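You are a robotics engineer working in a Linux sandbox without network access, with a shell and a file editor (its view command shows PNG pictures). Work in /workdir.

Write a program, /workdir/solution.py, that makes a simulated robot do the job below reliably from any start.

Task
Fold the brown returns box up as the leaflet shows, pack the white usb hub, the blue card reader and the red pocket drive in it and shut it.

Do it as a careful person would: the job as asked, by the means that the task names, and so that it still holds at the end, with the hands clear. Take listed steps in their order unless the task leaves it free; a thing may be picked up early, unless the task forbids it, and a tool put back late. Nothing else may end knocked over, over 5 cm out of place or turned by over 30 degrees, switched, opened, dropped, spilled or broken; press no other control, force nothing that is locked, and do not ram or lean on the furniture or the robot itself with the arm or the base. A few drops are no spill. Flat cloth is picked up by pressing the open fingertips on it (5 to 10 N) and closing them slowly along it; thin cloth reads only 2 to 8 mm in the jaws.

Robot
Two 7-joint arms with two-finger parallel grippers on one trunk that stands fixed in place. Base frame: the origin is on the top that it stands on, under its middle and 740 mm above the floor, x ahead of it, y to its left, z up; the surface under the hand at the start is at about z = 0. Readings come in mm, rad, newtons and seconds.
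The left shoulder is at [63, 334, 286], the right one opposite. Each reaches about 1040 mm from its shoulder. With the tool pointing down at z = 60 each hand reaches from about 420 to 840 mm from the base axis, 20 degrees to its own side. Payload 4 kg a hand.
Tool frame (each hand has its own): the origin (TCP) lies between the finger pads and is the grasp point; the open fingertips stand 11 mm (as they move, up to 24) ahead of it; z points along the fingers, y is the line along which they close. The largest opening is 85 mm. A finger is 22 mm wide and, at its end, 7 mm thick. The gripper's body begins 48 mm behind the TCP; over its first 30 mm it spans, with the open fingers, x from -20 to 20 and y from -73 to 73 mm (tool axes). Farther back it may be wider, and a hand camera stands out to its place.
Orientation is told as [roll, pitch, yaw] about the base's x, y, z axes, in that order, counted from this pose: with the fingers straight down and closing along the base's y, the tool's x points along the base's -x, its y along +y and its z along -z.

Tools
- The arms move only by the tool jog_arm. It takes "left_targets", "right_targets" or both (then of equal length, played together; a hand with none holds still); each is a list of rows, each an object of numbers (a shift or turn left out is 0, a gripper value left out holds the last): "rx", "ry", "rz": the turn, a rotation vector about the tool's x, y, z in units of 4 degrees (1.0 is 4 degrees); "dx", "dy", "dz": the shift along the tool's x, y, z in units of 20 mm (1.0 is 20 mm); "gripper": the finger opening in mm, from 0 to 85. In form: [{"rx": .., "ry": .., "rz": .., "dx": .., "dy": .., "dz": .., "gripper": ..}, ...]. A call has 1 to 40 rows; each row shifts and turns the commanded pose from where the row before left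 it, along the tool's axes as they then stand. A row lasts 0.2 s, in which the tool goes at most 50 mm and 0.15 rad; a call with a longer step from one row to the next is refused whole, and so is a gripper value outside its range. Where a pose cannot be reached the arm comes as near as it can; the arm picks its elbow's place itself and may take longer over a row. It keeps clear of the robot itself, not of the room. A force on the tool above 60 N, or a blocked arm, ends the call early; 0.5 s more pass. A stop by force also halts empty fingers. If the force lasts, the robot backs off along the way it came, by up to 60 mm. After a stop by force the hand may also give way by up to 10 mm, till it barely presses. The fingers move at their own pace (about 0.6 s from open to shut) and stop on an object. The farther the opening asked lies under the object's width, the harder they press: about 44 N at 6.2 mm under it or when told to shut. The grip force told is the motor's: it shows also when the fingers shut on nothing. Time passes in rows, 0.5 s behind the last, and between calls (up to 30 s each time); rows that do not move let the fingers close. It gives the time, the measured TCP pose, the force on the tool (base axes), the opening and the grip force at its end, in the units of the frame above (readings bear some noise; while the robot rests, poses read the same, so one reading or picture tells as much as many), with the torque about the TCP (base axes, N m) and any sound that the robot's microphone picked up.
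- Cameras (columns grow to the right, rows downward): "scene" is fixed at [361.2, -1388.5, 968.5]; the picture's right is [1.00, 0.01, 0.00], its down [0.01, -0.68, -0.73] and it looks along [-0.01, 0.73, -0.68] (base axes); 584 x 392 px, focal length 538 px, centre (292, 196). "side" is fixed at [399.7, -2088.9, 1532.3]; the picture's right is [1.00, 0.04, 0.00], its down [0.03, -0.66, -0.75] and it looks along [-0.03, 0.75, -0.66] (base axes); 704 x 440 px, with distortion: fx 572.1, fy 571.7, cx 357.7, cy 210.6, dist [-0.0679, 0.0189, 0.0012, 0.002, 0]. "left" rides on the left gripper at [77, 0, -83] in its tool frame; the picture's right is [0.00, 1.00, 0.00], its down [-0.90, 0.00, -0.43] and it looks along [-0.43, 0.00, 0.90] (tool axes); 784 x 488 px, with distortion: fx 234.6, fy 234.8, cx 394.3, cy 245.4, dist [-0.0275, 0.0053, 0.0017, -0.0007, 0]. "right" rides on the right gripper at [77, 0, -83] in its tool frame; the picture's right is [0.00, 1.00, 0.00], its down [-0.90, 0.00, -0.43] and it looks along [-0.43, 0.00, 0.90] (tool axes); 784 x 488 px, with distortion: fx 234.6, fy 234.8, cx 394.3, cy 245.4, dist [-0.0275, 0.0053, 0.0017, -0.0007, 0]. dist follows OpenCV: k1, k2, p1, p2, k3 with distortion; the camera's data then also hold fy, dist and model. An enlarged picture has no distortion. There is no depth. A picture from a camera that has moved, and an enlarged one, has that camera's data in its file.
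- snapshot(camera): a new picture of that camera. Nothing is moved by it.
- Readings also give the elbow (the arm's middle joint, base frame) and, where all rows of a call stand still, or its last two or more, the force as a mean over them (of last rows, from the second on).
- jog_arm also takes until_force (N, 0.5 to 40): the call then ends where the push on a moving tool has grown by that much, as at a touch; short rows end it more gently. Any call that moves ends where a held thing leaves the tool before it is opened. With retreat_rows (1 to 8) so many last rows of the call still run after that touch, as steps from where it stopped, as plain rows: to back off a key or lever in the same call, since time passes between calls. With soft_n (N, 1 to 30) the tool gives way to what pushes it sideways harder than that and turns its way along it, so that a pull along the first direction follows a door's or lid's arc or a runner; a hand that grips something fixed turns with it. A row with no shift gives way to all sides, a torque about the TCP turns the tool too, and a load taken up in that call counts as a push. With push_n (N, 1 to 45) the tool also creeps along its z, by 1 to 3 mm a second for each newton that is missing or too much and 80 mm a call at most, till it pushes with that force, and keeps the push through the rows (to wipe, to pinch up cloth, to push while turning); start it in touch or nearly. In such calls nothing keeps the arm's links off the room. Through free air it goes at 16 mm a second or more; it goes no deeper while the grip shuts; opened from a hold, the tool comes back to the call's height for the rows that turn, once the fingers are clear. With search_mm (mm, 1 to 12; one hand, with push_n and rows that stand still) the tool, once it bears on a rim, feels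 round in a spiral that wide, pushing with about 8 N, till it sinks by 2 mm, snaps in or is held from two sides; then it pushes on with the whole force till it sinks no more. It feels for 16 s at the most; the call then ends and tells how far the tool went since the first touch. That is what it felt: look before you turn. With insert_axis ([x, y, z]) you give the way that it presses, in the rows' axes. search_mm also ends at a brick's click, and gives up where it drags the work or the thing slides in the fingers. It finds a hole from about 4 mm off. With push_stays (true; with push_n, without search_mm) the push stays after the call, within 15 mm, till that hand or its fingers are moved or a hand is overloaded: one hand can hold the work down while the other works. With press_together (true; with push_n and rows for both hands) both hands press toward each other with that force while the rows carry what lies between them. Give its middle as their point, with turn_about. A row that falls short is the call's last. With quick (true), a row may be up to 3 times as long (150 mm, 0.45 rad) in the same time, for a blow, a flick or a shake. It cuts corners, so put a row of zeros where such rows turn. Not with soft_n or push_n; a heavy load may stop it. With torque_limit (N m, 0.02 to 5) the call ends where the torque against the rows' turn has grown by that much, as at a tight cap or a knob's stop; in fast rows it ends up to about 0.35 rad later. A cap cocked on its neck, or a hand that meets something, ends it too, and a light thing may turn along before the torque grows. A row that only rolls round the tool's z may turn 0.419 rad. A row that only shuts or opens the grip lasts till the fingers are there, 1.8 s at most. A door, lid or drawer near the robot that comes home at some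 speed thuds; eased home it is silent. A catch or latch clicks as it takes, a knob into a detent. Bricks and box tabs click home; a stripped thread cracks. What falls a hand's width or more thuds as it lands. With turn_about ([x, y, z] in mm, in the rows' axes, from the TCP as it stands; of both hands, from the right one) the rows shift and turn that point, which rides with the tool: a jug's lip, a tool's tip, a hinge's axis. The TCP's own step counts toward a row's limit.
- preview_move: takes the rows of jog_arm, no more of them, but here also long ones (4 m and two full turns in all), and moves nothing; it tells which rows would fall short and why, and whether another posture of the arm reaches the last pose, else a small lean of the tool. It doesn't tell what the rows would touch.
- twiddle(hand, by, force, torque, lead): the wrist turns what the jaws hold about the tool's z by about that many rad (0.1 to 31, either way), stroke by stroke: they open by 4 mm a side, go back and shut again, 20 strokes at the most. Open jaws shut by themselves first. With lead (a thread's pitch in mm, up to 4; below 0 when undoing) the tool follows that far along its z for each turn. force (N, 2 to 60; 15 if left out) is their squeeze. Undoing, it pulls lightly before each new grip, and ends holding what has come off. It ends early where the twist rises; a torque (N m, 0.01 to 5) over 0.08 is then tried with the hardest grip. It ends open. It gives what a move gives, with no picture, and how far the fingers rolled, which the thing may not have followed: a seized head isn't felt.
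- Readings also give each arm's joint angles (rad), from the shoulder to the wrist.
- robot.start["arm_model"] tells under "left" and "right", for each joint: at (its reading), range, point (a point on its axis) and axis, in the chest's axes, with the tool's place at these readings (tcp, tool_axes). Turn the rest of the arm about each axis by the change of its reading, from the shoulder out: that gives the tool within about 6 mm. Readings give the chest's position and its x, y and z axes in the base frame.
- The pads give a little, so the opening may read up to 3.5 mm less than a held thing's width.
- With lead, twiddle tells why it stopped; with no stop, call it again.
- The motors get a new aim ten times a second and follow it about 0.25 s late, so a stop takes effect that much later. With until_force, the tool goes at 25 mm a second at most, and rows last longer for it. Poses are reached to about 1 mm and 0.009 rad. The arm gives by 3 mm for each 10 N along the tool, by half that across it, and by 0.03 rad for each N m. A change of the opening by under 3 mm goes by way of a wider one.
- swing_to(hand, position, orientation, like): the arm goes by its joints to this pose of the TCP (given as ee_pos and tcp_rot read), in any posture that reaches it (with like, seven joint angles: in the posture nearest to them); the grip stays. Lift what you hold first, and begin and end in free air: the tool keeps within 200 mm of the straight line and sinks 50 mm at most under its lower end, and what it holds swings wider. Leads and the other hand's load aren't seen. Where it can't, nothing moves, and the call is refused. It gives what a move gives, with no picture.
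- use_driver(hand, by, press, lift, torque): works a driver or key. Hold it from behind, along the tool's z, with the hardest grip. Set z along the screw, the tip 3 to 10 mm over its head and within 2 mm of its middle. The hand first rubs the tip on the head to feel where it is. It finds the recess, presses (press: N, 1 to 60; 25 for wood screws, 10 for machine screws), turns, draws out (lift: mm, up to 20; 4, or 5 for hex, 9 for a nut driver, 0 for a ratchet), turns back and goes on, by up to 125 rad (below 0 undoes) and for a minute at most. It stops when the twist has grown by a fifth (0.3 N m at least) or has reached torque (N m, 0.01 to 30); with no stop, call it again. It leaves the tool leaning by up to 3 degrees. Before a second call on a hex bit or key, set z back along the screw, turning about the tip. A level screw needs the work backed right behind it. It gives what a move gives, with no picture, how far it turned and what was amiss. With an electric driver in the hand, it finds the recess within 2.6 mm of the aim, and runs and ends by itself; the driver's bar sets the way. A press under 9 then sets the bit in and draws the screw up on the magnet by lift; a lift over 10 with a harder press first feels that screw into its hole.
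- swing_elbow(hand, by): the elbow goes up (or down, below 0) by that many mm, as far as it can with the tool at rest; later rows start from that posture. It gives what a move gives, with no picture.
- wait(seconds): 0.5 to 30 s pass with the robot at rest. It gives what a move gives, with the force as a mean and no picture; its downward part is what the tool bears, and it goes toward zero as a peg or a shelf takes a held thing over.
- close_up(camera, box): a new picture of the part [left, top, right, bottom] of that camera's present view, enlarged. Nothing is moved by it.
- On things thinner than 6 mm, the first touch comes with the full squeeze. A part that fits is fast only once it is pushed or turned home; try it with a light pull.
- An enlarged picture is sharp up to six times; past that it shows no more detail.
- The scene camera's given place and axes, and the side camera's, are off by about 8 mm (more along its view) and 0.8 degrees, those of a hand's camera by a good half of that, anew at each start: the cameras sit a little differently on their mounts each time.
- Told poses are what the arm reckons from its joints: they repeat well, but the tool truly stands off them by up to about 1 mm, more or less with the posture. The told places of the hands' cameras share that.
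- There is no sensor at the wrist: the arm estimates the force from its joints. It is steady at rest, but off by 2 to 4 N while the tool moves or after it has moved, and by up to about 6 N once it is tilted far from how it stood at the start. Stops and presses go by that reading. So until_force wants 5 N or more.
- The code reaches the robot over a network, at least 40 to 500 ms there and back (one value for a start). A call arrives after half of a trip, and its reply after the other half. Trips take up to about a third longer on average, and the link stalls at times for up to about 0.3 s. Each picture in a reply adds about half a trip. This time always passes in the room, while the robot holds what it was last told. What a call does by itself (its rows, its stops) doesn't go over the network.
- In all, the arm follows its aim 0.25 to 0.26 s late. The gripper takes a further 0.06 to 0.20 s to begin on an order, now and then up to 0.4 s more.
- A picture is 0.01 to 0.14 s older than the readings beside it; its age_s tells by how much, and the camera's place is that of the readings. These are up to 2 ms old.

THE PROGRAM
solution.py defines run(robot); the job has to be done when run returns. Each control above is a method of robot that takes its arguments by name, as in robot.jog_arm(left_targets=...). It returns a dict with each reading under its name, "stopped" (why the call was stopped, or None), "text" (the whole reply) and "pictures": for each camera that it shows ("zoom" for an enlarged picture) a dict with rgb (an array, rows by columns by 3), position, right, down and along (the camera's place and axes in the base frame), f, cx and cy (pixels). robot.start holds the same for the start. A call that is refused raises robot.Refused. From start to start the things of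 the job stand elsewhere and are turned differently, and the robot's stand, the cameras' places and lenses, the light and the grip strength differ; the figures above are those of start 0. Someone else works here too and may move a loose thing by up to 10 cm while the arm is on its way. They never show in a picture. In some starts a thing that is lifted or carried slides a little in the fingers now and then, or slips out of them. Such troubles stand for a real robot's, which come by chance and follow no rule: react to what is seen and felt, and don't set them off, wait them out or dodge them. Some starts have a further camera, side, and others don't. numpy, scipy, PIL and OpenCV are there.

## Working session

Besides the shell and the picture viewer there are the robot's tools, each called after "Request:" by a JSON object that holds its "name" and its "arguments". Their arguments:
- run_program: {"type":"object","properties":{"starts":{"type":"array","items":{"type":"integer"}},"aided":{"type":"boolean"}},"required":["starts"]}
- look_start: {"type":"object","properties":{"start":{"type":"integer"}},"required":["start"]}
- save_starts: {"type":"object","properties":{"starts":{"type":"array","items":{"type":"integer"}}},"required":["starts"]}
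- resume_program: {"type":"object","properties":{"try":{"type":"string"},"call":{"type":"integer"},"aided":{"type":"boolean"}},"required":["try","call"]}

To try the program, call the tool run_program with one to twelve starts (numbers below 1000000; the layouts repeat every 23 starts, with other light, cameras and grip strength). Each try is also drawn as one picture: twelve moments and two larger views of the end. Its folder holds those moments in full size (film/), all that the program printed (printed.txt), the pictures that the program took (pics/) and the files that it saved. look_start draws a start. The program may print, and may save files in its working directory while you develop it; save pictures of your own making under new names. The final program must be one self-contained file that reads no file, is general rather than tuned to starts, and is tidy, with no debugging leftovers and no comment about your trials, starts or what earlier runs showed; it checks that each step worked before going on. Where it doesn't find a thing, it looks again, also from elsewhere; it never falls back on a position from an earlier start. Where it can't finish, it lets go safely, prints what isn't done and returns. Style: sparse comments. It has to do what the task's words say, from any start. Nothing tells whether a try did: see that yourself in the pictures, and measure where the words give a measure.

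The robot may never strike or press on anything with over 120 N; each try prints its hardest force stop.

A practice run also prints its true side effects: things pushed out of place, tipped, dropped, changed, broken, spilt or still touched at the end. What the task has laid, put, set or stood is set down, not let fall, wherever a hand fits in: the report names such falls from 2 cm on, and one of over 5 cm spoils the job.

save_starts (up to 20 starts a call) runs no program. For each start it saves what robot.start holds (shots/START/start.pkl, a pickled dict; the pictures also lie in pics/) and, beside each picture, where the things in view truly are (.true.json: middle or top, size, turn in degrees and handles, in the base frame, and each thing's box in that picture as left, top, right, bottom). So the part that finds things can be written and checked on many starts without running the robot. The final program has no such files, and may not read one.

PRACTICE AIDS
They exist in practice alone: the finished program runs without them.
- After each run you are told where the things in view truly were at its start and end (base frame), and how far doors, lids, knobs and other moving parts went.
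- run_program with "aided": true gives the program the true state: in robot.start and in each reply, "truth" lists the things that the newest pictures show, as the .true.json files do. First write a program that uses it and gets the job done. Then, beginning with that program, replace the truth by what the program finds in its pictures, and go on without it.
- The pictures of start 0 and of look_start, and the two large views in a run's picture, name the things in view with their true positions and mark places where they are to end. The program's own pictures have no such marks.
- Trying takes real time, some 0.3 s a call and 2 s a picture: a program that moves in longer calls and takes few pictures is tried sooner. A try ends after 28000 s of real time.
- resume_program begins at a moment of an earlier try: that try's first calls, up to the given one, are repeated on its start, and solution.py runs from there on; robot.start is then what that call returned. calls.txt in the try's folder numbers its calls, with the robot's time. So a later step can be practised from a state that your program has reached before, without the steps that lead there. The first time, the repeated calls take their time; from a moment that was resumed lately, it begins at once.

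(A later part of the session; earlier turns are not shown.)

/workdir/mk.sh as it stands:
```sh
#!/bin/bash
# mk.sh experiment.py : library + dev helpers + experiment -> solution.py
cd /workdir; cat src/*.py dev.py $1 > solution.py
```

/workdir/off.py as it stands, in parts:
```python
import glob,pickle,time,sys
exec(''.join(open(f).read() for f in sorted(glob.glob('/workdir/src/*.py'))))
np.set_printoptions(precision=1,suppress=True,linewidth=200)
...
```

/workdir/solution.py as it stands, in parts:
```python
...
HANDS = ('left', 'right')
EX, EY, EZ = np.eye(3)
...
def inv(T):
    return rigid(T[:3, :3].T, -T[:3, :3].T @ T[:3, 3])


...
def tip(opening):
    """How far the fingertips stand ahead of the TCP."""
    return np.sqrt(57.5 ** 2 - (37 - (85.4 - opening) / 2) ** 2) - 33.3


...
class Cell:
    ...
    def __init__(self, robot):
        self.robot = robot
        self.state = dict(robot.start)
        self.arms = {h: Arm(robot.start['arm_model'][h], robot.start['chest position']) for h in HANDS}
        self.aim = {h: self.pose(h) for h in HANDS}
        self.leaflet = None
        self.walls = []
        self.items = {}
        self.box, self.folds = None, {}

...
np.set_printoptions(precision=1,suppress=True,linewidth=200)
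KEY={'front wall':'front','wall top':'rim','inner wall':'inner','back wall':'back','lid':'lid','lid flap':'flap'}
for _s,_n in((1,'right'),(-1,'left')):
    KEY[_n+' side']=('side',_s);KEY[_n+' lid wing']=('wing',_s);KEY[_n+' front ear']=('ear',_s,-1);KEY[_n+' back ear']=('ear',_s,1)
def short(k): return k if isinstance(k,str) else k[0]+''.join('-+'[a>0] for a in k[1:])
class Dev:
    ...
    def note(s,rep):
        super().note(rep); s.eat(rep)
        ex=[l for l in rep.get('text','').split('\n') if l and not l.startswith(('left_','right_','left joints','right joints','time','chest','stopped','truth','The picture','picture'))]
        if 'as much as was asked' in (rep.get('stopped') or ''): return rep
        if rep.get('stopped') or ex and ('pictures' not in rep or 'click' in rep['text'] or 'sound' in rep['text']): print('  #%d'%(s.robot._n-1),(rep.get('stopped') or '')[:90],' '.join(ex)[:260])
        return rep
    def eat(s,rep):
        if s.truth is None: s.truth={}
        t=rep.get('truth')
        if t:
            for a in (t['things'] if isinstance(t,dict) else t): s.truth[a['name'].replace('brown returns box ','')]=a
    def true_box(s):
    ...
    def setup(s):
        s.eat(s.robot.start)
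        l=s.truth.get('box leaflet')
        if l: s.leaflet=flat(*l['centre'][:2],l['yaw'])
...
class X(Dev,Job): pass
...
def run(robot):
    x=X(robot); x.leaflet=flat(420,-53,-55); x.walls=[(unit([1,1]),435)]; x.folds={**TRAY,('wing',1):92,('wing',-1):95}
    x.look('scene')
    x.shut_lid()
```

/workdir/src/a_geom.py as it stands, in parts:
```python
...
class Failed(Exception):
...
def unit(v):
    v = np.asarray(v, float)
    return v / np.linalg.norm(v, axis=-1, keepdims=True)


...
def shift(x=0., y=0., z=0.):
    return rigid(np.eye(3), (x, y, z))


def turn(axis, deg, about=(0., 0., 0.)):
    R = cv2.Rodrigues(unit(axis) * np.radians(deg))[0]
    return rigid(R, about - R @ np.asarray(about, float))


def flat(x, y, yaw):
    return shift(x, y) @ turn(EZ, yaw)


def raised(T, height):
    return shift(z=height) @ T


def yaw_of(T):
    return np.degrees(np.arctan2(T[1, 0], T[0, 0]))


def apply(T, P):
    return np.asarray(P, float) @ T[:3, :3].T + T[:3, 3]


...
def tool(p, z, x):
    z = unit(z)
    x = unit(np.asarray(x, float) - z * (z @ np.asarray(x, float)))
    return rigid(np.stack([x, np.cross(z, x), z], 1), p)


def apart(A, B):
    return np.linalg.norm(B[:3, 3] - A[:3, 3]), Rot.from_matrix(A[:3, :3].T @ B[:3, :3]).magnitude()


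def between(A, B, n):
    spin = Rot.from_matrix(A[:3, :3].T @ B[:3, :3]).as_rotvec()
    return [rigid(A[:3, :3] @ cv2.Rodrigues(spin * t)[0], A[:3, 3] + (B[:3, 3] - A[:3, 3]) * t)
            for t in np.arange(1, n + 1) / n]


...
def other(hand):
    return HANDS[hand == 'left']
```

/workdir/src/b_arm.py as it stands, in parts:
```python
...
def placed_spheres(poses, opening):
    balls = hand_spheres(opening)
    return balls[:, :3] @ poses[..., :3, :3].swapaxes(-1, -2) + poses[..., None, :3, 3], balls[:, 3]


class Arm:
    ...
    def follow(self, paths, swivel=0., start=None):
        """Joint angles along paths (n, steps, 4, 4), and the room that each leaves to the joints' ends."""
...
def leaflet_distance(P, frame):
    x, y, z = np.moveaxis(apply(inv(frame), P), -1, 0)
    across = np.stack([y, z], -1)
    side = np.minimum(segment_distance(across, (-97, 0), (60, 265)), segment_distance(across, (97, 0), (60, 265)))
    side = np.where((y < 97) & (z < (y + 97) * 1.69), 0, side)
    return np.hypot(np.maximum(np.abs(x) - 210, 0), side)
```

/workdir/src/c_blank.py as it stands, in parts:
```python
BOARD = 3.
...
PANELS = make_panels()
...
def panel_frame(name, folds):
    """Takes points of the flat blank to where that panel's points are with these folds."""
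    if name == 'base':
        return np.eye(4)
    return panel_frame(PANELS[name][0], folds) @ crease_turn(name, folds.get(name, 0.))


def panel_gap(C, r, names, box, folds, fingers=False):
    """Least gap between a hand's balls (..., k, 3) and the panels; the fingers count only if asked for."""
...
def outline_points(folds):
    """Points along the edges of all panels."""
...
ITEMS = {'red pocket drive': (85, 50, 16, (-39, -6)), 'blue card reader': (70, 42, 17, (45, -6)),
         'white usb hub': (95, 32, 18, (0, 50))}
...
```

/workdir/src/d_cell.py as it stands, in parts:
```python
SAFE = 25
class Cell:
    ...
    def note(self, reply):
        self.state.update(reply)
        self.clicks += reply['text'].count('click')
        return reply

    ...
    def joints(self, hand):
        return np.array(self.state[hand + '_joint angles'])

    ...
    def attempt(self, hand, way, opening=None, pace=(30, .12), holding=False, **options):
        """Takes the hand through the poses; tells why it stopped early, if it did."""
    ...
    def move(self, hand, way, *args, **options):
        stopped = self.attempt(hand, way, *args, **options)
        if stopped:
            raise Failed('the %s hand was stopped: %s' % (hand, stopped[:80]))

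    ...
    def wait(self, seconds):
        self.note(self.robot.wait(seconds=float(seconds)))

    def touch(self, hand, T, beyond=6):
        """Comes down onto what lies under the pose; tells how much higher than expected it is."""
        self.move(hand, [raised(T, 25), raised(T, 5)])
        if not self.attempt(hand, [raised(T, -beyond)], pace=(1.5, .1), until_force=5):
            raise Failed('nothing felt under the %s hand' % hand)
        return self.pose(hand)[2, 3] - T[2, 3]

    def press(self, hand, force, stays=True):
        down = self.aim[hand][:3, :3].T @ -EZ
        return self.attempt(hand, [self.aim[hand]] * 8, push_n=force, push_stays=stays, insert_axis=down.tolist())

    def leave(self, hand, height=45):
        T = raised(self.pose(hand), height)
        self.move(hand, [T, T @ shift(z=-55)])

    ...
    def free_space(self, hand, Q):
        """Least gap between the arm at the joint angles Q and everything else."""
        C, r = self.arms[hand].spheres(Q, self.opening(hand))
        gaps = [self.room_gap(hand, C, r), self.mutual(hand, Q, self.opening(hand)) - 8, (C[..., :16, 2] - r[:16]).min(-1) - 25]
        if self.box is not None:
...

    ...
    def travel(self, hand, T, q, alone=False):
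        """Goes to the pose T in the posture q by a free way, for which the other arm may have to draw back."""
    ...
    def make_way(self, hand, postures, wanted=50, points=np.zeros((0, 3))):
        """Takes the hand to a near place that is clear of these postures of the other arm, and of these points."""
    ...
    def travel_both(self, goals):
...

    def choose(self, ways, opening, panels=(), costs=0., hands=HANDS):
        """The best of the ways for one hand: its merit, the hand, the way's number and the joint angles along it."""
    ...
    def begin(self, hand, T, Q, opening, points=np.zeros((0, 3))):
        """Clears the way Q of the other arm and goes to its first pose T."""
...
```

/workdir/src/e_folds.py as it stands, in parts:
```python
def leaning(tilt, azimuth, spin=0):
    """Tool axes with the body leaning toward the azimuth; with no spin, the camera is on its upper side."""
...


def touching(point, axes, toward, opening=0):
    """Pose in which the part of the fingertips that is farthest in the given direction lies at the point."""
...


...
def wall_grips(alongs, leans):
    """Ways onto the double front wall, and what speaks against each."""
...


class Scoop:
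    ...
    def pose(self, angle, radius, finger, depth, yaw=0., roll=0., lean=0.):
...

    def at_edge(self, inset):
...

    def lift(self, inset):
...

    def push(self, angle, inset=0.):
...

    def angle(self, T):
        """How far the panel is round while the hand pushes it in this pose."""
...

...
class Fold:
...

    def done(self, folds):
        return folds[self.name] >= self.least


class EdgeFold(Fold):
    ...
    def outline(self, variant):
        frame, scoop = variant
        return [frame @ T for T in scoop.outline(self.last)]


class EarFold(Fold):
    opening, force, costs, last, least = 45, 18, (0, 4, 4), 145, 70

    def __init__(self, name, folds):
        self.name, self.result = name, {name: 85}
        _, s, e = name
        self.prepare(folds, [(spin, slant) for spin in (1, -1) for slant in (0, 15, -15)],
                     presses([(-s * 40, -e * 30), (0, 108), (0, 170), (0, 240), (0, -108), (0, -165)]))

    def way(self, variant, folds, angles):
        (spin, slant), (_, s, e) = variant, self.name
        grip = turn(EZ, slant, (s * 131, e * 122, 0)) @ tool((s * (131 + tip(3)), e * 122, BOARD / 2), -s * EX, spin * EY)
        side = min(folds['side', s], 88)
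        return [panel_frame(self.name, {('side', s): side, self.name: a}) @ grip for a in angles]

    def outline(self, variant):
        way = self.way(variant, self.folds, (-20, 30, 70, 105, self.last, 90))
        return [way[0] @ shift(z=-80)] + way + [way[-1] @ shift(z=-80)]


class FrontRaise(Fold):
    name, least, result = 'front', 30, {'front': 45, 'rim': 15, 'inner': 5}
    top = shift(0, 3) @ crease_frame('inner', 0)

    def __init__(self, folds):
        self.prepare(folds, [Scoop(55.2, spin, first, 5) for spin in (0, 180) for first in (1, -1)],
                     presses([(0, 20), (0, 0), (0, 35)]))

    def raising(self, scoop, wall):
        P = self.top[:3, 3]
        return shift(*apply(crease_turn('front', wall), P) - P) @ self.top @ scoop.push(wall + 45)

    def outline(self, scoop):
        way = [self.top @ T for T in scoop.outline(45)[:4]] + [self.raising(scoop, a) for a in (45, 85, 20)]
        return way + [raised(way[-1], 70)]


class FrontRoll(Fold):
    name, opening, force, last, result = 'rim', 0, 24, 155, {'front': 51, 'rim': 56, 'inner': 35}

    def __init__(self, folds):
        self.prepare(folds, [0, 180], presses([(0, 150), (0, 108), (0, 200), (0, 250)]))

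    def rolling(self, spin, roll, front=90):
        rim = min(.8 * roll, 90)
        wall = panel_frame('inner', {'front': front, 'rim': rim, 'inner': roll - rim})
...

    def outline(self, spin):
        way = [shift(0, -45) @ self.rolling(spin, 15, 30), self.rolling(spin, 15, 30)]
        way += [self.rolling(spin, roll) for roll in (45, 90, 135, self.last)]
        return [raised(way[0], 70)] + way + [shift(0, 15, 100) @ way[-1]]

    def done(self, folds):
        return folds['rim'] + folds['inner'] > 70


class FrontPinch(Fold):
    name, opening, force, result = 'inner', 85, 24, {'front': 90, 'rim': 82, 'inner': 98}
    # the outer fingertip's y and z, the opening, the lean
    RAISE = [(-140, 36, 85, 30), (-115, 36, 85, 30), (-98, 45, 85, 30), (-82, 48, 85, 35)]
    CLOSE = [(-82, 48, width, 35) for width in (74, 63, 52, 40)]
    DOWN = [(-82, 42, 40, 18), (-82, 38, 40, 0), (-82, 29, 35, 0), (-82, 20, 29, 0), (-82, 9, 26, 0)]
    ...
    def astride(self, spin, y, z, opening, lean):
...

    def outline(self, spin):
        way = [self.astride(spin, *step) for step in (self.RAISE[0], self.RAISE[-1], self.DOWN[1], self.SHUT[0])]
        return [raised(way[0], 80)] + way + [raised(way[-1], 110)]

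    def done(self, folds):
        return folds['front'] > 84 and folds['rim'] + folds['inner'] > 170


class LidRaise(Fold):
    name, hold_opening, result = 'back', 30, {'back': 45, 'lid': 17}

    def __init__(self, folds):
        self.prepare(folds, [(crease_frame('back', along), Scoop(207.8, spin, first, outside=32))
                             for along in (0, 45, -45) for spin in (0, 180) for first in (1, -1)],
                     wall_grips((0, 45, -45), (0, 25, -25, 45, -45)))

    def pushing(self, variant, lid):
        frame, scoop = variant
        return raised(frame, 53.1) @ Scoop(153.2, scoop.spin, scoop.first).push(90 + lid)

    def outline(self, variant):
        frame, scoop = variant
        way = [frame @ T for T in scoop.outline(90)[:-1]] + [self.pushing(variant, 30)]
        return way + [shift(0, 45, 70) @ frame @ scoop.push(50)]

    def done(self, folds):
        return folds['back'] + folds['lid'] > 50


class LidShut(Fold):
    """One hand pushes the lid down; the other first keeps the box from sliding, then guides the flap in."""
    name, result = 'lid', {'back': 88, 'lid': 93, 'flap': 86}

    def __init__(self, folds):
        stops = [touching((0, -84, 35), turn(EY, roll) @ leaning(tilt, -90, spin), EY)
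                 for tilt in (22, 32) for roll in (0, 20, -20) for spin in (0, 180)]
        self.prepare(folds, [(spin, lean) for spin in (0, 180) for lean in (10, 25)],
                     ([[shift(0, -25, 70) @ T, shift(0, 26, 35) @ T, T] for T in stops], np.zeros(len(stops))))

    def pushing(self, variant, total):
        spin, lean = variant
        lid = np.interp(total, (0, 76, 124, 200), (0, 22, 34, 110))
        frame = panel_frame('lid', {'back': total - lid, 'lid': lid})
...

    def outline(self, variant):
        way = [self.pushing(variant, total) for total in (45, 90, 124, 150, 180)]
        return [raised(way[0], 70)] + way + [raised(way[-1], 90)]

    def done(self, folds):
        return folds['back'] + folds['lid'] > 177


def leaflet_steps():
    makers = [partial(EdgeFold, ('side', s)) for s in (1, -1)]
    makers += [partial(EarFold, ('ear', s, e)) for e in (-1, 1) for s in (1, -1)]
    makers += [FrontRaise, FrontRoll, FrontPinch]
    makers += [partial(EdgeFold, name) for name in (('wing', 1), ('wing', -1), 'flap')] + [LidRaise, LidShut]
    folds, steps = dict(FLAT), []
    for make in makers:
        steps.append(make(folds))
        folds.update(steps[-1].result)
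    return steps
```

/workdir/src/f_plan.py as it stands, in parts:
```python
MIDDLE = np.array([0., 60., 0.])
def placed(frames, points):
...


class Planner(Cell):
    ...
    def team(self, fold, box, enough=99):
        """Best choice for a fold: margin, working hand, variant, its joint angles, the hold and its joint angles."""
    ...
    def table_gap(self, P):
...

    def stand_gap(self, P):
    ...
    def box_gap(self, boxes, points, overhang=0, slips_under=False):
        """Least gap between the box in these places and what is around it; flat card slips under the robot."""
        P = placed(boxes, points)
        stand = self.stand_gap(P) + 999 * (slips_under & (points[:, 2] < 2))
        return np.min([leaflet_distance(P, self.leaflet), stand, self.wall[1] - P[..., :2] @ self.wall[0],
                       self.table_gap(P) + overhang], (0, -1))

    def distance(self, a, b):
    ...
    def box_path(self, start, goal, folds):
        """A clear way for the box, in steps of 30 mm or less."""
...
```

View /workdir/start0/pics/000_scene.png

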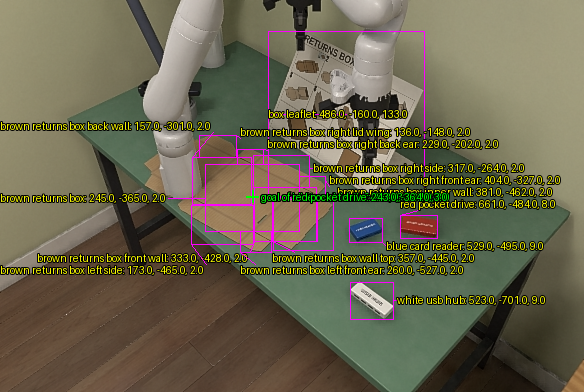

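View /workdir/start0/pics/000_right.png

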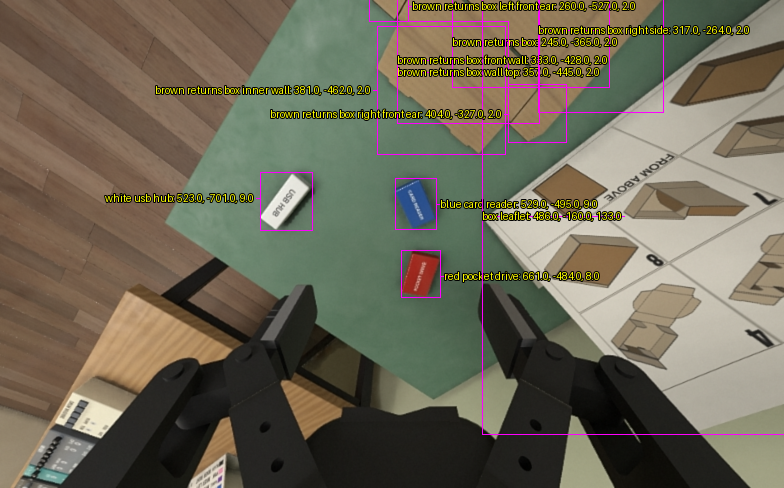

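```bash
cd /workdir && python3 - <<'E'
s=open('src/e_folds.py').read()
def rep(a,b):
    global s
    assert s.count(a)==1,(a,s.count(a))
    s=s.replace(a,b)
rep('''    def done(self, folds):
        return folds[self.name] >= self.least
''','''    def take_hold(self, job, hand, way):
        job.pin(hand, way[-1], self.force)

    def let_go(self, job, hand):
        job.leave(hand)

    def done(self, folds):
        return folds[self.name] >= self.least
''')
rep('''        return [frame @ T for T in scoop.outline(self.last)]
''','''        return [frame @ T for T in scoop.outline(self.last)]

    def perform(self, job, hand, variant):
        crease, scoop = variant
        now, held = job.folds[self.name], job.pose(other(hand))[:2, 3]
        if now > self.least - 20:
            self.last = min(self.most, self.last + (self.result[self.name] - now) / .6)
        aim = min(self.last, 135)
        frame = job.scoop(hand, job.box @ crease, scoop, now, aim)
        while aim < self.last + 25:
            dragged = shift(*job.pose(other(hand))[:2, 3] - held, frame[2, 3] - BOARD / 2) @ job.box @ crease
            lack = self.last - scoop.angle(inv(dragged) @ job.pose(hand))
            job.trace('angle', hand, self.last - lack, aim)
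            if lack < 2:
                break
            aim += min(1.3 * lack, 14)
            job.move(hand, [frame @ scoop.push(aim)], pace=(2, .05))
        job.wait(self.pause)
        job.trace('waited', hand)
        job.move(hand, [frame @ scoop.push(a) for a in np.linspace(aim, self.result[self.name] - 10, 6)], pace=(8, .1))
        job.leave(hand)
''')
rep('''        return [way[0] @ shift(z=-80)] + way + [way[-1] @ shift(z=-80)]
''','''        return [way[0] @ shift(z=-80)] + way + [way[-1] @ shift(z=-80)]

    def perform(self, job, hand, variant):
        angles = [*np.linspace(job.folds[self.name], self.last, 30), *range(self.last - 5, 84, -5)]
        way = [job.box @ T for T in self.way(variant, job.folds, angles)]
        job.move(hand, [way[0] @ shift(z=-40), way[0]], pace=(15, .1))
        job.clasp(hand, BOARD)
        job.move(hand, way[1:30], pace=(15, .1))
        job.trace('bent', hand)
        job.wait(6)
        job.move(hand, way[30:], pace=(15, .1))
        job.grip(hand, 25)
        job.move(hand, [way[-1] @ shift(z=-80)])
''')
rep('''        return way + [raised(way[-1], 70)]


class FrontRoll''','''        return way + [raised(way[-1], 70)]

    def perform(self, job, hand, scoop):
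        job.scoop(hand, job.box @ self.top, scoop, 0, 45)
        job.move(hand, [job.box @ self.raising(scoop, a) for a in range(5, 86, 5)], pace=(7, .1))
        job.trace('up', hand)
        job.move(hand, [job.box @ self.raising(scoop, a) for a in range(80, 19, -10)], pace=(12, .1))
        job.leave(hand)


class FrontRoll''')
rep('''        return [raised(way[0], 70)] + way + [shift(0, 15, 100) @ way[-1]]
''','''        return [raised(way[0], 70)] + way + [shift(0, 15, 100) @ way[-1]]

    def perform(self, job, hand, spin):
        job.move(hand, [job.box @ T for T in self.outline(spin)[1:3]])
        job.move(hand, [job.box @ self.rolling(spin, *a) for a in np.linspace((15, 30), (45, 90), 8)], pace=(7, .1))
        job.trace('up', hand)
        job.move(hand, [job.box @ self.rolling(spin, a) for a in range(50, self.last + 1, 5)], pace=(5, .1))
        job.trace('rolled', hand)
        job.wait(3)
        job.move(hand, [job.box @ shift(0, 15, z) @ self.rolling(spin, self.last) for z in (10, 100)], pace=(12, .1))
''')
rep('''        return [raised(way[0], 80)] + way + [raised(way[-1], 110)]
''','''        return [raised(way[0], 80)] + way + [raised(way[-1], 110)]

    def perform(self, job, hand, spin):
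        clicks = job.clicks
        for steps, pace in (self.RAISE[:1], 20), (self.RAISE, 6), (self.CLOSE, 5), (self.DOWN, 4), (self.SHUT, 4):
            job.move(hand, [job.box @ self.astride(spin, *s) for s in steps], [s[2] for s in steps], pace=(pace, .04))
            job.trace('pinch', hand)
        job.wait(2)
        width = job.opening(hand)
        job.trace('pinched', hand)
        job.grip(hand, min(85, width + 18))
        job.move(hand, [job.box @ self.astride(spin, -83, 70, 0, 0)], pace=(12, .1))
        if width < 14 and job.clicks == clicks:
            job.grip(hand, 0)
            job.touch(hand, job.box @ touching((0, -77, 56), leaning(0, 0, spin), -EZ))
            job.press(hand, 15, stays=False)
            job.trace('seated', hand)
        job.move(hand, [job.box @ self.outline(spin)[-1]])
''')
rep('''        return way + [shift(0, 45, 70) @ frame @ scoop.push(50)]
''','''        return way + [shift(0, 45, 70) @ frame @ scoop.push(50)]

    def take_hold(self, job, hand, way):
        job.move(hand, way[1:])
        job.clasp(hand, 9.5)

    def let_go(self, job, hand):
        job.grip(hand, self.hold_opening)
        job.move(hand, [job.aim[hand] @ shift(z=-85)])

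    def perform(self, job, hand, variant):
        crease, scoop = variant
        job.scoop(hand, job.box @ crease, scoop, 0, 50, preload=4)
        way = [crease @ scoop.push(a, 2) for a in range(53, 91, 3)] + [self.pushing(variant, a) for a in range(3, 31, 3)]
        job.move(hand, [job.box @ T for T in way], pace=(10, .05))
        job.trace('up', hand)
        job.wait(10)
        job.move(hand, [job.box @ T for T in way[::-2] + [shift(0, 45, z) @ way[0] for z in (0, 70)]], pace=(20, .1))
''')
rep('''        return [raised(way[0], 70)] + way + [raised(way[-1], 90)]

    def done(self, folds):
        return folds['back'] + folds['lid'] > 177''','''        return [raised(way[0], 70)] + way + [raised(way[-1], 90)]

    def take_hold(self, job, hand, way):
        job.move(hand, [shift(*job.box[:3, 1] * -20) @ way[-1], way[-1]], pace=(10, .1))

    def perform(self, job, hand, variant):
        guide, stop = other(hand), job.aim[other(hand)]

        def lead(places, pace):
            job.move(guide, [shift(*job.box[:3, :3] @ (0, y + 84, z - 35)) @ stop for y, z in places], pace=(pace, .1))
            job.trace(places[-1], guide)

        job.move(hand, [job.box @ self.pushing(variant, a) for a in np.linspace(45, 158, 30)], pace=(12, .05))
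        job.trace('hooked', hand)
        lead([(-112, 45), (-112, 80)], 10)
        lead([(-85, 79), (-72, 77), (-60, 74)], 4)
        job.press(hand, 10)
        job.trace('pressed', hand)
        lead([(-58, 69), (-54, 69)], 2)
        lead([(-95, 72)], 5)
        job.aim[hand] = job.pose(hand)
        for _ in range(3):
            job.press(hand, 12)
            job.trace('shut', hand)
        job.wait(5)
        job.move(hand, [raised(job.aim[hand], 90)], pace=(8, .1))

    def done(self, folds):
        return folds['back'] + folds['lid'] > 177''')
open('src/e_folds.py','w').write(s)
s=open('src/f_plan.py').read()
rep("        stand = self.stand_gap(P) + 999 * (slips_under & (points[:, 2] < 2))\n","        stand = np.maximum(self.stand_gap(P), np.where(slips_under & (points[:, 2] < 2), 21, -99))\n")
open('src/f_plan.py','w').write(s)
E
cat > src/g_eyes.py <<'E'


CAMERA = np.array([77., 0., -83.])


class Eyes(Planner):
    def shoot(self, hand):
        return self.note(self.robot.snapshot(camera=hand))['pictures'][hand]

    def rise(self, hand):
        here, arm = self.pose(hand), self.arms[hand]
        inward = unit(arm.base - here[:3, 3] * (1, 1, 0))
        for height, back in product((180, 130, 80), (0, 60, 120, 180)):
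            way = [raised(here, 70), shift(*inward * back + EZ * height) @ here]
            Q, room = arm.follow(np.array([way]), start=self.joints(hand))
            if room[0] > .15 and self.free_space(hand, Q[0]).min() > SAFE:
                return self.move(hand, way)

    def hover(self, frame, height, points, hands=HANDS, azimuths=range(0, 360, 30)):
        """Brings a camera over the frame's origin, with the other arm out of its view of the points."""
        ways, costs = [], []
        for x, y, azimuth in product((0, 90, -90, 180, -180), (0, 90, -90, 180, -180), azimuths):
            ways.append([frame @ shift(x, y, height) @ leaning(8, azimuth) @ shift(*-CAMERA)])
            costs.append(np.hypot(x, y) / 5 + 8 * abs(np.sin(np.radians(azimuth))))
        best = self.choose(np.array(ways), 85, PANELS if self.box is not None else (), costs, hands)
        if best is None:
            return None
        _, hand, i, Q = best
        cone = np.concatenate([points + t * (apply(ways[i][0], CAMERA) - points) for t in (.1, .35, .6)])
        cone = cone[np.linalg.norm((cone - self.arms[other(hand)].base)[:, :2], axis=1) > 200]
        self.make_way(other(hand), Q, points=cone)
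        self.travel(hand, ways[i][0], Q[0])
        self.grip(hand, 85)
        return hand

    def hover_over_box(self, **options):
        points = outline_points(self.folds)
        low, high = points.min(0), points.max(0)
        height = 230 + .32 * (high[1] - low[1]) + .6 * max(0, high[2] - 60)
        return self.hover(self.box @ shift(0, (low[1] + high[1]) / 4), height, apply(self.box, points), **options)

    def survey(self):
        for hand in HANDS:
            self.rise(hand)
        self.find_all([self.shoot(hand) for hand in HANDS])
        views = []
        for hand in HANDS:
            for middle in (0, 120, 240):
                if self.hover_over_box(hands=[hand], azimuths=range(middle - 30, middle + 31, 30)):
                    views.append(self.shoot(hand))
        self.calibrate(views)

    def overlook(self, expected=None):
        """Looks at the box from above; the expected folds may or may not have been made."""
        before, self.folds = self.folds, {**self.folds, **(expected or {})}
        hand = self.hover_over_box()
        self.fit_box([self.shoot(hand)], before)

    def glance(self):
        """Looks from where the hands are; tells whether the box is still where it was."""
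        before = self.box
        self.fit_box([self.shoot(hand) for hand in HANDS], self.folds)
        return self.distance(before, self.box) < 8

    def spot(self, name, hand):
        """Looks for an item with the hand that is over it; tells whether it is still where it was."""
        before = self.items[name]
        self.fit_items([self.shoot(hand)])
        return np.linalg.norm(self.items[name][:2, 3] - before[:2, 3]) < 15
E
cat > src/h_job.py <<'E'


class Job(Eyes):
    def pin(self, hand, T, force):
        """Holds the card down with shut fingers, which would creep aside if the arm's give were not allowed for."""
        self.touch(hand, T)
        z = T[:3, 2]
        soft = .3 + .8 * (1 - z[2] ** 2)
        force = min(force, 17 / soft)
        self.move(hand, [shift(*.8 * force * (.8 * z[2] * z * (1, 1, 0) - soft * EZ)) @ self.aim[hand]], pace=(3, .1))
        while self.press(hand, force):
            force -= 5
            if force < 12:
                raise Failed('the %s hand cannot hold the card down' % hand)

    def clasp(self, hand, width):
        held = self.grip(hand, 0)
        self.trace('clasp', hand)
        if not max(width - 6, .8) < held < width + 5:
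            raise Failed('the %s hand holds %.0f mm in place of %.0f' % (hand, held, width))

    def scoop(self, hand, frame, scoop, first, last, preload=6):
        """Pushes a panel round from the first angle to the last; tells its crease's frame as it was felt."""
        frame = raised(frame, self.touch(hand, frame @ scoop.at_edge(-scoop.outside)))
        if first > scoop.lifted + 3:
            first, lag = max(first - 10, scoop.lifted), 3
            self.move(hand, [frame @ shift(15) @ scoop.push(first), frame @ scoop.push(first, lag)], pace=(8, .1))
        else:
            first, inset, lag = scoop.lifted, 0, 0
            self.move(hand, [raised(frame @ scoop.at_edge(-scoop.outside), .3), raised(frame @ scoop.at_edge(0), -.5)],
                      pace=(3, .1))
            while lag < preload:
                inset += preload + 1.5 - lag
                if inset > preload + 16:
                    raise Failed('the %s hand feels no edge' % hand)
                self.move(hand, [raised(frame @ scoop.at_edge(inset), -2)], pace=(2.5, .1))
                lag = frame[:3, 0] @ (self.pose(hand)[:3, 3] - self.aim[hand][:3, 3])
            self.trace('edge', hand, inset, lag)
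            frame = frame @ shift(lag - inset)
            self.move(hand, [frame @ T for T in scoop.lift(lag)], pace=(2, .03))
        self.move(hand, [frame @ scoop.push(a, lag) for a in np.linspace(first, last, 2 + int((last - first) / 5))[1:]],
                  pace=(6, .05))
        return frame

    def make(self, fold):
        for _ in range(4):
            margin, *choice = self.team(fold, self.box)
            if margin <= 0:
                raise Failed('the hands cannot get at the box where it lies')
            hand, i, Q, hold, H = choice
            self.trace('team', None, margin, hand, i, hold[-1][:3, 3], hold[-1][:3, 2] * 10)
            self.travel_both({hand: (self.box @ fold.ways[i, 0], Q[0]), other(hand): (self.box @ hold[0], H[0])})
            if self.glance():
                break
        self.grip(hand, fold.opening)
        self.grip(other(hand), fold.hold_opening)
        fold.take_hold(self, other(hand), self.box @ hold)
        self.glance()
        fold.perform(self, hand, fold.variants[i])
        fold.let_go(self, other(hand))

    def retreat(self):
        for hand in sorted(HANDS, key=lambda h: self.asked[h] == 0 and self.opening(h) < 1):
            self.aim[hand] = self.pose(hand)
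            if self.aim[hand][2, 3] < 130:
                if self.asked[hand] == 0 and self.opening(hand) > 1:
                    self.attempt(hand, [self.aim[hand]], min(85, self.opening(hand) + 18))
                self.attempt(hand, [raised(self.aim[hand], 130 - self.aim[hand][2, 3])], pace=(12, .1))

    def handles(self):
        """Ways to take hold of the box, the opening for them, and the thickness between the fingers."""
        if self.folds['inner'] > 80:
            return wall_grips((0, 45, -45), (0, 25, -25))[0], 35, 9.5
        walls = [s for s in (1, -1) if self.folds['side', s] > 80]
        if walls:
            poses = [panel_frame(('side', s), self.folds) @ turn(EZ, lean, (s * 150, y, 0)) @
                     tool((s * 158, y, BOARD / 2), -s * EX, spin * EY)
                     for s in walls for y in (0, 35, -35) for lean in (0, 20, -20) for spin in (1, -1)]
            return [[T @ shift(z=-75), T] for T in poses], 35, BOARD
        poses = [touching((0, y, BOARD), leaning(0, 0, spin), -EZ, 85) for y in (40, -30, -120, 110, 200)
                 for spin in range(0, 360, 45)]
        return [[raised(T, 110), T] for T in poses], 85, 0

    def slide(self, path):
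        """Slides the box along as much of the path as one hand can go."""
        handles, opening, thickness = self.handles()
        for count in sorted({len(path) * k // 6 for k in range(1, 7)} - {0, 1}, reverse=True):
            ways = np.array([[path[0] @ over, *(path[:count] @ at), path[count - 1] @ over] for over, at in handles])
            best = self.choose(ways, opening, costs=[np.linalg.norm(at[:2, 3] - MIDDLE[:2]) / 30 for _, at in handles])
            if best:
                break
        else:
            raise Failed('no hand can slide the box')
        _, hand, i, Q = best
        self.trace('slide', None, hand, count, len(path), best[0])
        self.begin(hand, ways[i, 0], Q, opening, placed(path[:count], outline_points(self.folds)).reshape(-1, 3) + 60 * EZ)
        if not self.glance():
            return
        if thickness:
            self.move(hand, ways[i, 1:2])
            self.clasp(hand, thickness)
            self.move(hand, ways[i, 2:-1], pace=(20, .1), holding=True)
            self.grip(hand, opening)
        else:
            self.touch(hand, ways[i, 1])
            self.press(hand, 12, stays=False)
            self.move(hand, ways[i, 2:-1], pace=(10, .05), push_n=12)
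        self.box = path[count - 1]
        self.move(hand, ways[i, -1:])
        self.overlook()

    def carrying(self, name, start, goal, box, folds):
        """The best way for a hand to take an item from the start to the goal, as choose tells it, and the way."""
        width = ITEMS[name][1]
        outline = apply(box, outline_points(folds))
        tall = outline[outline[:, 2] > 10][:, :2]
        t, ways, costs = np.linspace(0, 1, 13), [], []
        for turned, bulge in product((0, 180), (0, 130, -130, 260, -260)):
            end = goal @ turn(EZ, turned)
            aside = np.cross(unit(end[:3, 3] - start[:3, 3] + 1e-3), EZ) * bulge
            path = [shift(*aside * np.sin(np.pi * k)) @ T for k, T in zip(t, [start] + between(start, end, 12))]
            near = [np.linalg.norm(tall - T[:2, 3], axis=1).min(initial=999) < 150 for T in path]
            if self.table_gap(np.array(path)[1:-1, :3, 3]).min() < 45:
                continue
            for lean, spin in product((0, 20, -20), (0, 180)):
                grip = touching((0, 0, 2.5), turn(EY, lean) @ leaning(0, 0, spin), -EZ, width)
                grip[0, 3] = (grip[2, 3] - 9) * np.tan(np.radians(lean))
                way = [raised(start @ grip, 110), start @ grip] + [raised(T @ grip, 75 if n else 30) for T, n in zip(path, near)]
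                ways.append(way + [end @ grip, raised(end @ grip, 110)])
                costs.append(abs(bulge) / 25 + abs(lean) / 2 + apart(start, end)[1])
        if ways:
            ways, costs = np.array(ways), np.array(costs)
            clear = panel_gap(*placed_spheres(ways[:, 2:-2], width), PANELS, box, folds, fingers=True).min(1) > 3
            best = clear.any() and self.choose(ways[clear], width + 25, costs=costs[clear])
            if best:
                return *best, ways[clear][best[2]]

    def transfer(self, name, goal):
        """Takes an item to the goal; tells whether it got there."""
        width = ITEMS[name][1]
        _, hand, _, Q, way = self.carrying(name, self.items[name], goal, self.box, self.folds)
        self.trace('transfer', None, name, hand, self.items[name][:2, 3], goal[:2, 3])
        self.begin(hand, way[0], Q, min(85, width + 25))
        before, box = self.items[name], self.box
        if not self.spot(name, hand):
            return False
        mended = self.items[name] @ turn(EZ, 180 * round(yaw_of(inv(self.items[name]) @ before) / 180)) @ inv(before)
        self.move(hand, [mended @ way[0], mended @ raised(way[1], 25)])
        if self.attempt(hand, [mended @ way[1]], pace=(5, .1), until_force=8):
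            raise Failed('the %s hand met something beside the %s' % (hand, name))
        self.clasp(hand, width)
        held = self.aim[hand]
        if not self.attempt(hand, [mended @ way[2], *way[3:-2], raised(way[-2], 12)], pace=(22, .12), holding=True):
            self.attempt(hand, [raised(way[-2], -3)], pace=(3, .1), holding=True, until_force=5)
        self.trace('down', hand)
        if self.opening(hand) > width - 6:
            self.items[name] = flat(0, 0, 0) @ self.aim[hand] @ inv(held) @ self.items[name]
        self.grip(hand, width + 10)
        self.move(hand, [raised(self.aim[hand], 110 + way[-2][2, 3] - self.aim[hand][2, 3])], pace=(20, .1))
        self.spot(name, hand)
        return np.linalg.norm(self.items[name][:2, 3] - goal[:2, 3]) < 8

    def crowding(self, P, plan):
        """How far the points are from being in the way of the box's coming places."""
        return np.min([np.linalg.norm(P[:, None, :2] - points[:, :2], axis=-1).min(1) - room for points, room in plan], 0)

    def set_aside(self, name, plan, box, folds):
        """Takes an item to a spot where it is in nobody's way, if possible one from which it can be packed."""
        frame, half = self.table
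        P = apply(frame, [(x, y, 0) for x in np.arange(65 - half[0], half[0] - 64, 25)
                          for y in np.arange(65 - half[1], half[1] - 64, 25)])
        others = [np.linalg.norm(P - T[:3, 3], axis=1) - 115 for n, T in self.items.items() if n != name]
        room = np.min([self.crowding(P, plan) - 45, leaflet_distance(P, self.leaflet) - 80, self.stand_gap(P) - 70,
                       self.wall[1] - P[:, :2] @ self.wall[0] - 90, *others], 0)
        reach = np.min([np.abs(np.linalg.norm(P - arm.base, axis=1) - 480) for arm in self.arms.values()], 0)
        merit = np.minimum(room, 15) * 12 - np.linalg.norm(P - self.items[name][:3, 3], axis=1) - 3 * np.maximum(reach - 150, 0)
        slot, tried, fallback = box @ shift(*ITEMS[name][3], BOARD), [], None
        for p in P[np.argsort(-merit)][np.sort(-merit) < 1500]:
            if len(tried) < 40 and all(np.linalg.norm(p - q) > 45 for q in tried):
                tried.append(p)
                goal = flat(*p[:2], yaw_of(frame))
                if self.carrying(name, self.items[name], goal, self.box, self.folds):
                    if self.carrying(name, goal, slot, box, folds):
                        return self.transfer(name, goal)
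                    fallback = goal if fallback is None else fallback
        if fallback is None:
            raise Failed('no spot for the %s' % name)
        return self.transfer(name, fallback)

    def coming(self, steps, places, path):
        """Points that the box will cover from now on, in groups, each with the room that it needs."""
        plan = [(placed(path, outline_points(self.folds)).reshape(-1, 3), 25)]
        for fold, place, after in zip(steps, places, places[1:] + places[-1:]):
            plan.append((apply(place, outline_points(fold.folds)), 70))
            if after is not place:
                folds = {**fold.folds, **fold.result}
                plan.append((placed(self.box_path(place, after, folds), outline_points(folds)).reshape(-1, 3), 25))
        return plan

    def bring(self, steps, places):
        """Clears the items out of the way and slides the box to its place for the first of the steps."""
        wanted = min(self.team(steps[0], places[0])[0] - 4, 15)
        for _ in range(20):
            off = self.distance(self.box, places[0])
            there = off < 12 or off < 45 and self.team(steps[0], self.box)[0] > wanted
            path = self.box[None] if there else self.box_path(self.box, places[0], self.folds)
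            now = self.coming(steps[:1], [self.box if there else places[0]], path)
            corners = {name: apply(T, np.multiply(ITEMS[name][:3], [(.5, .5, 0), (-.5, .5, 0), (-.5, -.5, 0), (.5, -.5, 0)]))
                       for name, T in self.items.items() if not self.packed(name)}
            name = min(corners, key=lambda n: self.crowding(corners[n], now).min(), default=None)
            if name and self.crowding(corners[name], now).min() < -15:
                self.set_aside(name, self.coming(steps, places, path), places[-1], steps[-1].folds)
            elif there:
                return
            else:
                self.slide(path)
        raise Failed('the box does not get to its place')

    def packed(self, name):
        length, width, *_ = ITEMS[name]
        corners = apply(inv(self.box) @ self.items[name], [(x * length, y * width, 0) for x in (-.5, .5) for y in (-.5, .5)])
        return self.folds['back'] > 20 and bool((np.abs(corners[:, :2] - (0, 4)) < (86, 68)).all())

    def pack(self):
        for _ in range(12):
            name = next((name for name in ITEMS if not self.packed(name)), None)
            if name is None:
                return
            slot = self.box @ shift(*ITEMS[name][3], BOARD)
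            if self.carrying(name, self.items[name], slot, self.box, self.folds):
                self.transfer(name, slot)
            else:
                self.set_aside(name, [(apply(self.box, outline_points(self.folds)), 50)], self.box, self.folds)
        raise Failed('not all items are in the box')

    def work(self, steps, places):
        for k, fold in enumerate(steps):
            for _ in range(4):
                begun = False
                try:
                    self.bring(steps[k:], places[k:])
                    if fold is steps[-1]:
                        self.pack()
                    begun = True
                    self.make(fold)
                except Failed as trouble:
                    print('Trouble:', trouble)
                    self.retreat()
                self.overlook(fold.result if begun else None)
                if fold.done(self.folds):
                    break
            else:
                raise Failed('the %s is not folded' % (fold.name,))
E
cat /tmp/o1 /tmp/o2
```

```text
5 134s  | 656 g32 (391, -233, 68) 16r 19r 33r 35r 35l 33l  | 84 g39 (344, -227, 52) 30r 26r 35r 33r  | 119 g88 (326, -302, 30) 17l 23r 32l 23l 
12 130s  | 356 g2 (454, -463, 60) 35r 29r 33r 31r 35r 29r 27r 33r 27r 31l  | 299 g26 (297, -333, 22) 20l 27r 27l 27l 
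```

```bash
cd /workdir && cp dev.py bak/dev_055.py && cat > dev.py <<'E'


import pickle, base64, time, traceback
np.set_printoptions(precision=1,suppress=True,linewidth=200)
KEY={'front wall':'front','wall top':'rim','inner wall':'inner','back wall':'back','lid':'lid','lid flap':'flap'}
for _s,_n in((1,'right'),(-1,'left')):
    KEY[_n+' side']=('side',_s);KEY[_n+' lid wing']=('wing',_s);KEY[_n+' front ear']=('ear',_s,-1);KEY[_n+' back ear']=('ear',_s,1)
def short(k): return k if isinstance(k,str) else k[0]+''.join('-+'[a>0] for a in k[1:])
def xyy(T): return '(%.0f %.0f %.1f)'%(T[0,3],T[1,3],yaw_of(T))
def fl(t,z=0): return shift(z=z)@flat(*t['centre'][:2],t['yaw'])
KEEP=('table','wall','leaflet','box','folds','items','asked','clicks','mounts','palette','truth')
class Dev:
    truth=None; told={}; shots=[]; t0=time.time()
    def say(s,*a): print('#%d t%.0f r%.0f'%(s.robot._n-1,s.state['time'],time.time()-s.t0),*a,flush=True)
    def note(s,rep):
        super().note(rep); s.eat(rep)
        if 'as much as was asked' in (rep.get('stopped') or ''): return rep
        ex=[l for l in rep.get('text','').split('\n') if 'heard' in l or 'reach' in l]
        if rep.get('stopped') or ex: s.say('  !',(rep.get('stopped') or '')[:90],' '.join(ex)[:200])
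        return rep
    def eat(s,rep):
        if s.truth is None: s.truth={}
        t=rep.get('truth')
        if t:
            for a in (t['things'] if isinstance(t,dict) else t): s.truth[a['name'].replace('brown returns box ','')]=a
    def true_box(s): return fl(s.truth['brown returns box'])
    def true_folds(s): return {KEY.get(k,k):v['now'] for k,v in s.truth.items() if 'now' in v}
    def news(s):
        if 'brown returns box' not in s.truth: return ''
        new={k:v for k,v in s.true_folds().items() if abs(v-s.told.get(k,0))>1.5}; s.told={**s.told,**new}
        return 'true '+xyy(s.true_box())+' '+' '.join('%s=%.0f'%(short(k),v) for k,v in new.items())
    def shoot(s,hand):
        v=super().shoot(hand)
        s.shots.append(dict(n=s.robot._n-1,hand=hand,state={k:x for k,x in s.state.items() if k.startswith(HANDS)},truth=dict(s.truth),
                            box=s.box,folds=dict(s.folds),items=dict(s.items),why=[f.name for f in traceback.extract_stack()[-5:-1]]))
        pickle.dump((s.robot.start['arm_model'],s.shots),open('shots.pkl','wb'))
        return v
    def trace(s,tag,h,*a):
        a=[round(float(x),1) if isinstance(x,float) else x for x in a]
        if h is None: return s.say(tag,*a)
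        if PEEK and s.truth.get('brown returns box'): s.note(s.robot.snapshot(camera='scene'))
        I=inv(s.box); T=I@s.pose(h); tp=apply(T,(0,0,tip(s.opening(h))))
        s.say('   ',tag,*a,h[0],'tip',tp,'F',I[:3,:3]@s.force(h),'op',s.opening(h),s.news() if PEEK else '')
    def bring(s,steps,places):
        k=14-len(steps); s.say('== step',k,short(steps[0].name),'place',xyy(places[0]))
        pickle.dump((k,places,{a:getattr(s,a) for a in KEEP if hasattr(s,a)}),open('state_%d.pkl'%(s.robot._n-1),'wb'))
        return super().bring(steps,places)
class Truth:
    def find_all(s,views):
        s.eat(s.robot.start); s.leaflet=fl(s.truth['box leaflet']); s.box=s.true_box(); s.fit_items(views)
        L=s.box[1,3]>0
        s.wall=(np.array([1,0.]),645) if L else (unit([1,1]),435)
        s.table=(flat(280,200,90) if L else flat(335,-230.5,-45),np.array([640,346.]))
    def calibrate(s,views): s.box=s.true_box()
    def fit_box(s,views,before):
        s.box=s.true_box(); s.folds={**s.folds,**s.true_folds()}; s.fit_items(views); s.say('  look',s.news())
    def fit_items(s,views): s.items.update({k:fl(s.truth[k],max(0,s.truth[k]['foot_top_z'][0])) for k in ITEMS if k in s.truth})
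def dev_run(robot,cls):
    x=cls(robot); x.eat(robot.start); steps=leaflet_steps()
    if RESUME:
        k,places,d=pickle.loads(base64.b64decode(RESUME)); x.__dict__.update(d); steps=steps[k:]
    else:
        x.survey(); x.say('surveyed'); places=x.plan(steps); x.say('plan',*[xyy(p) for p,q in zip(places,[None]+places) if p is not q])
    try: x.work(steps[:STOP],places[:STOP]) if STOP else x.work(steps,places); x.say('DONE')
    except Failed as e: x.say('FAILED',e)
E
cat > m <<'E'
#!/usr/bin/env python3
"""m [truth|eyes|final] [peek] [try call]: builds solution.py"""
import sys,glob,re,base64,py_compile,os
os.chdir('/workdir'); a=sys.argv[1:]
src=''.join(open(f).read() for f in sorted(glob.glob('src/*.py')))
if a[0]=='final':
    src=re.sub(r'^ *(job|self)\.trace\(.*\n','',src,flags=re.M)
else:
    res=None; t=[x for x in a if re.match(r'\d+(_start\d+)?$',x)]
    if t:
        d=glob.glob('runs/%03d_*'%int(t[0].split('_')[0]))[0]; print(d); res=base64.b64encode(open(glob.glob(d+'/**/state_%s.pkl'%t[1],recursive=True)[0],'rb').read()).decode()
    src+=open('dev.py').read()+'\nPEEK=%r\nSTOP=None\nRESUME=%r\n'%('peek' in a,res)
    src+='class X(Dev,%sJob): pass\ndef run(robot): dev_run(robot,X)\n'%('Truth,' if a[0]=='truth' else '')
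open('solution.py','w').write(src); py_compile.compile('solution.py',doraise=True)
E
chmod +x m; ./m truth peek; cat /tmp/o1 /tmp/o2
```

```text
5 134s  | 656 g32 (391, -233, 68) 16r 19r 33r 35r 35l 33l  | 84 g39 (344, -227, 52) 30r 26r 35r 33r  | 119 g88 (326, -302, 30) 17l 23r 32l 23l 
8 118s  | 330 g12 (279, -125, 23) 29r 19l 35r 14l 33l 20l 29r 28r 23r 27l  | 192 g31 (372, -268, 15) 29l 29l 32l 29l 
12 130s  | 356 g2 (454, -463, 60) 35r 29r 33r 31r 35r 29r 27r 33r 27r 31l  | 299 g26 (297, -333, 22) 20l 27r 27l 27l 
6 79s  | 207 g55 (421, -526, 53) 24r 25r 35r 35r 35r 29r 10r 35r 29r 34l  | 836 g21 (273, -338, -150) 27r 34r 32r 29r 
```

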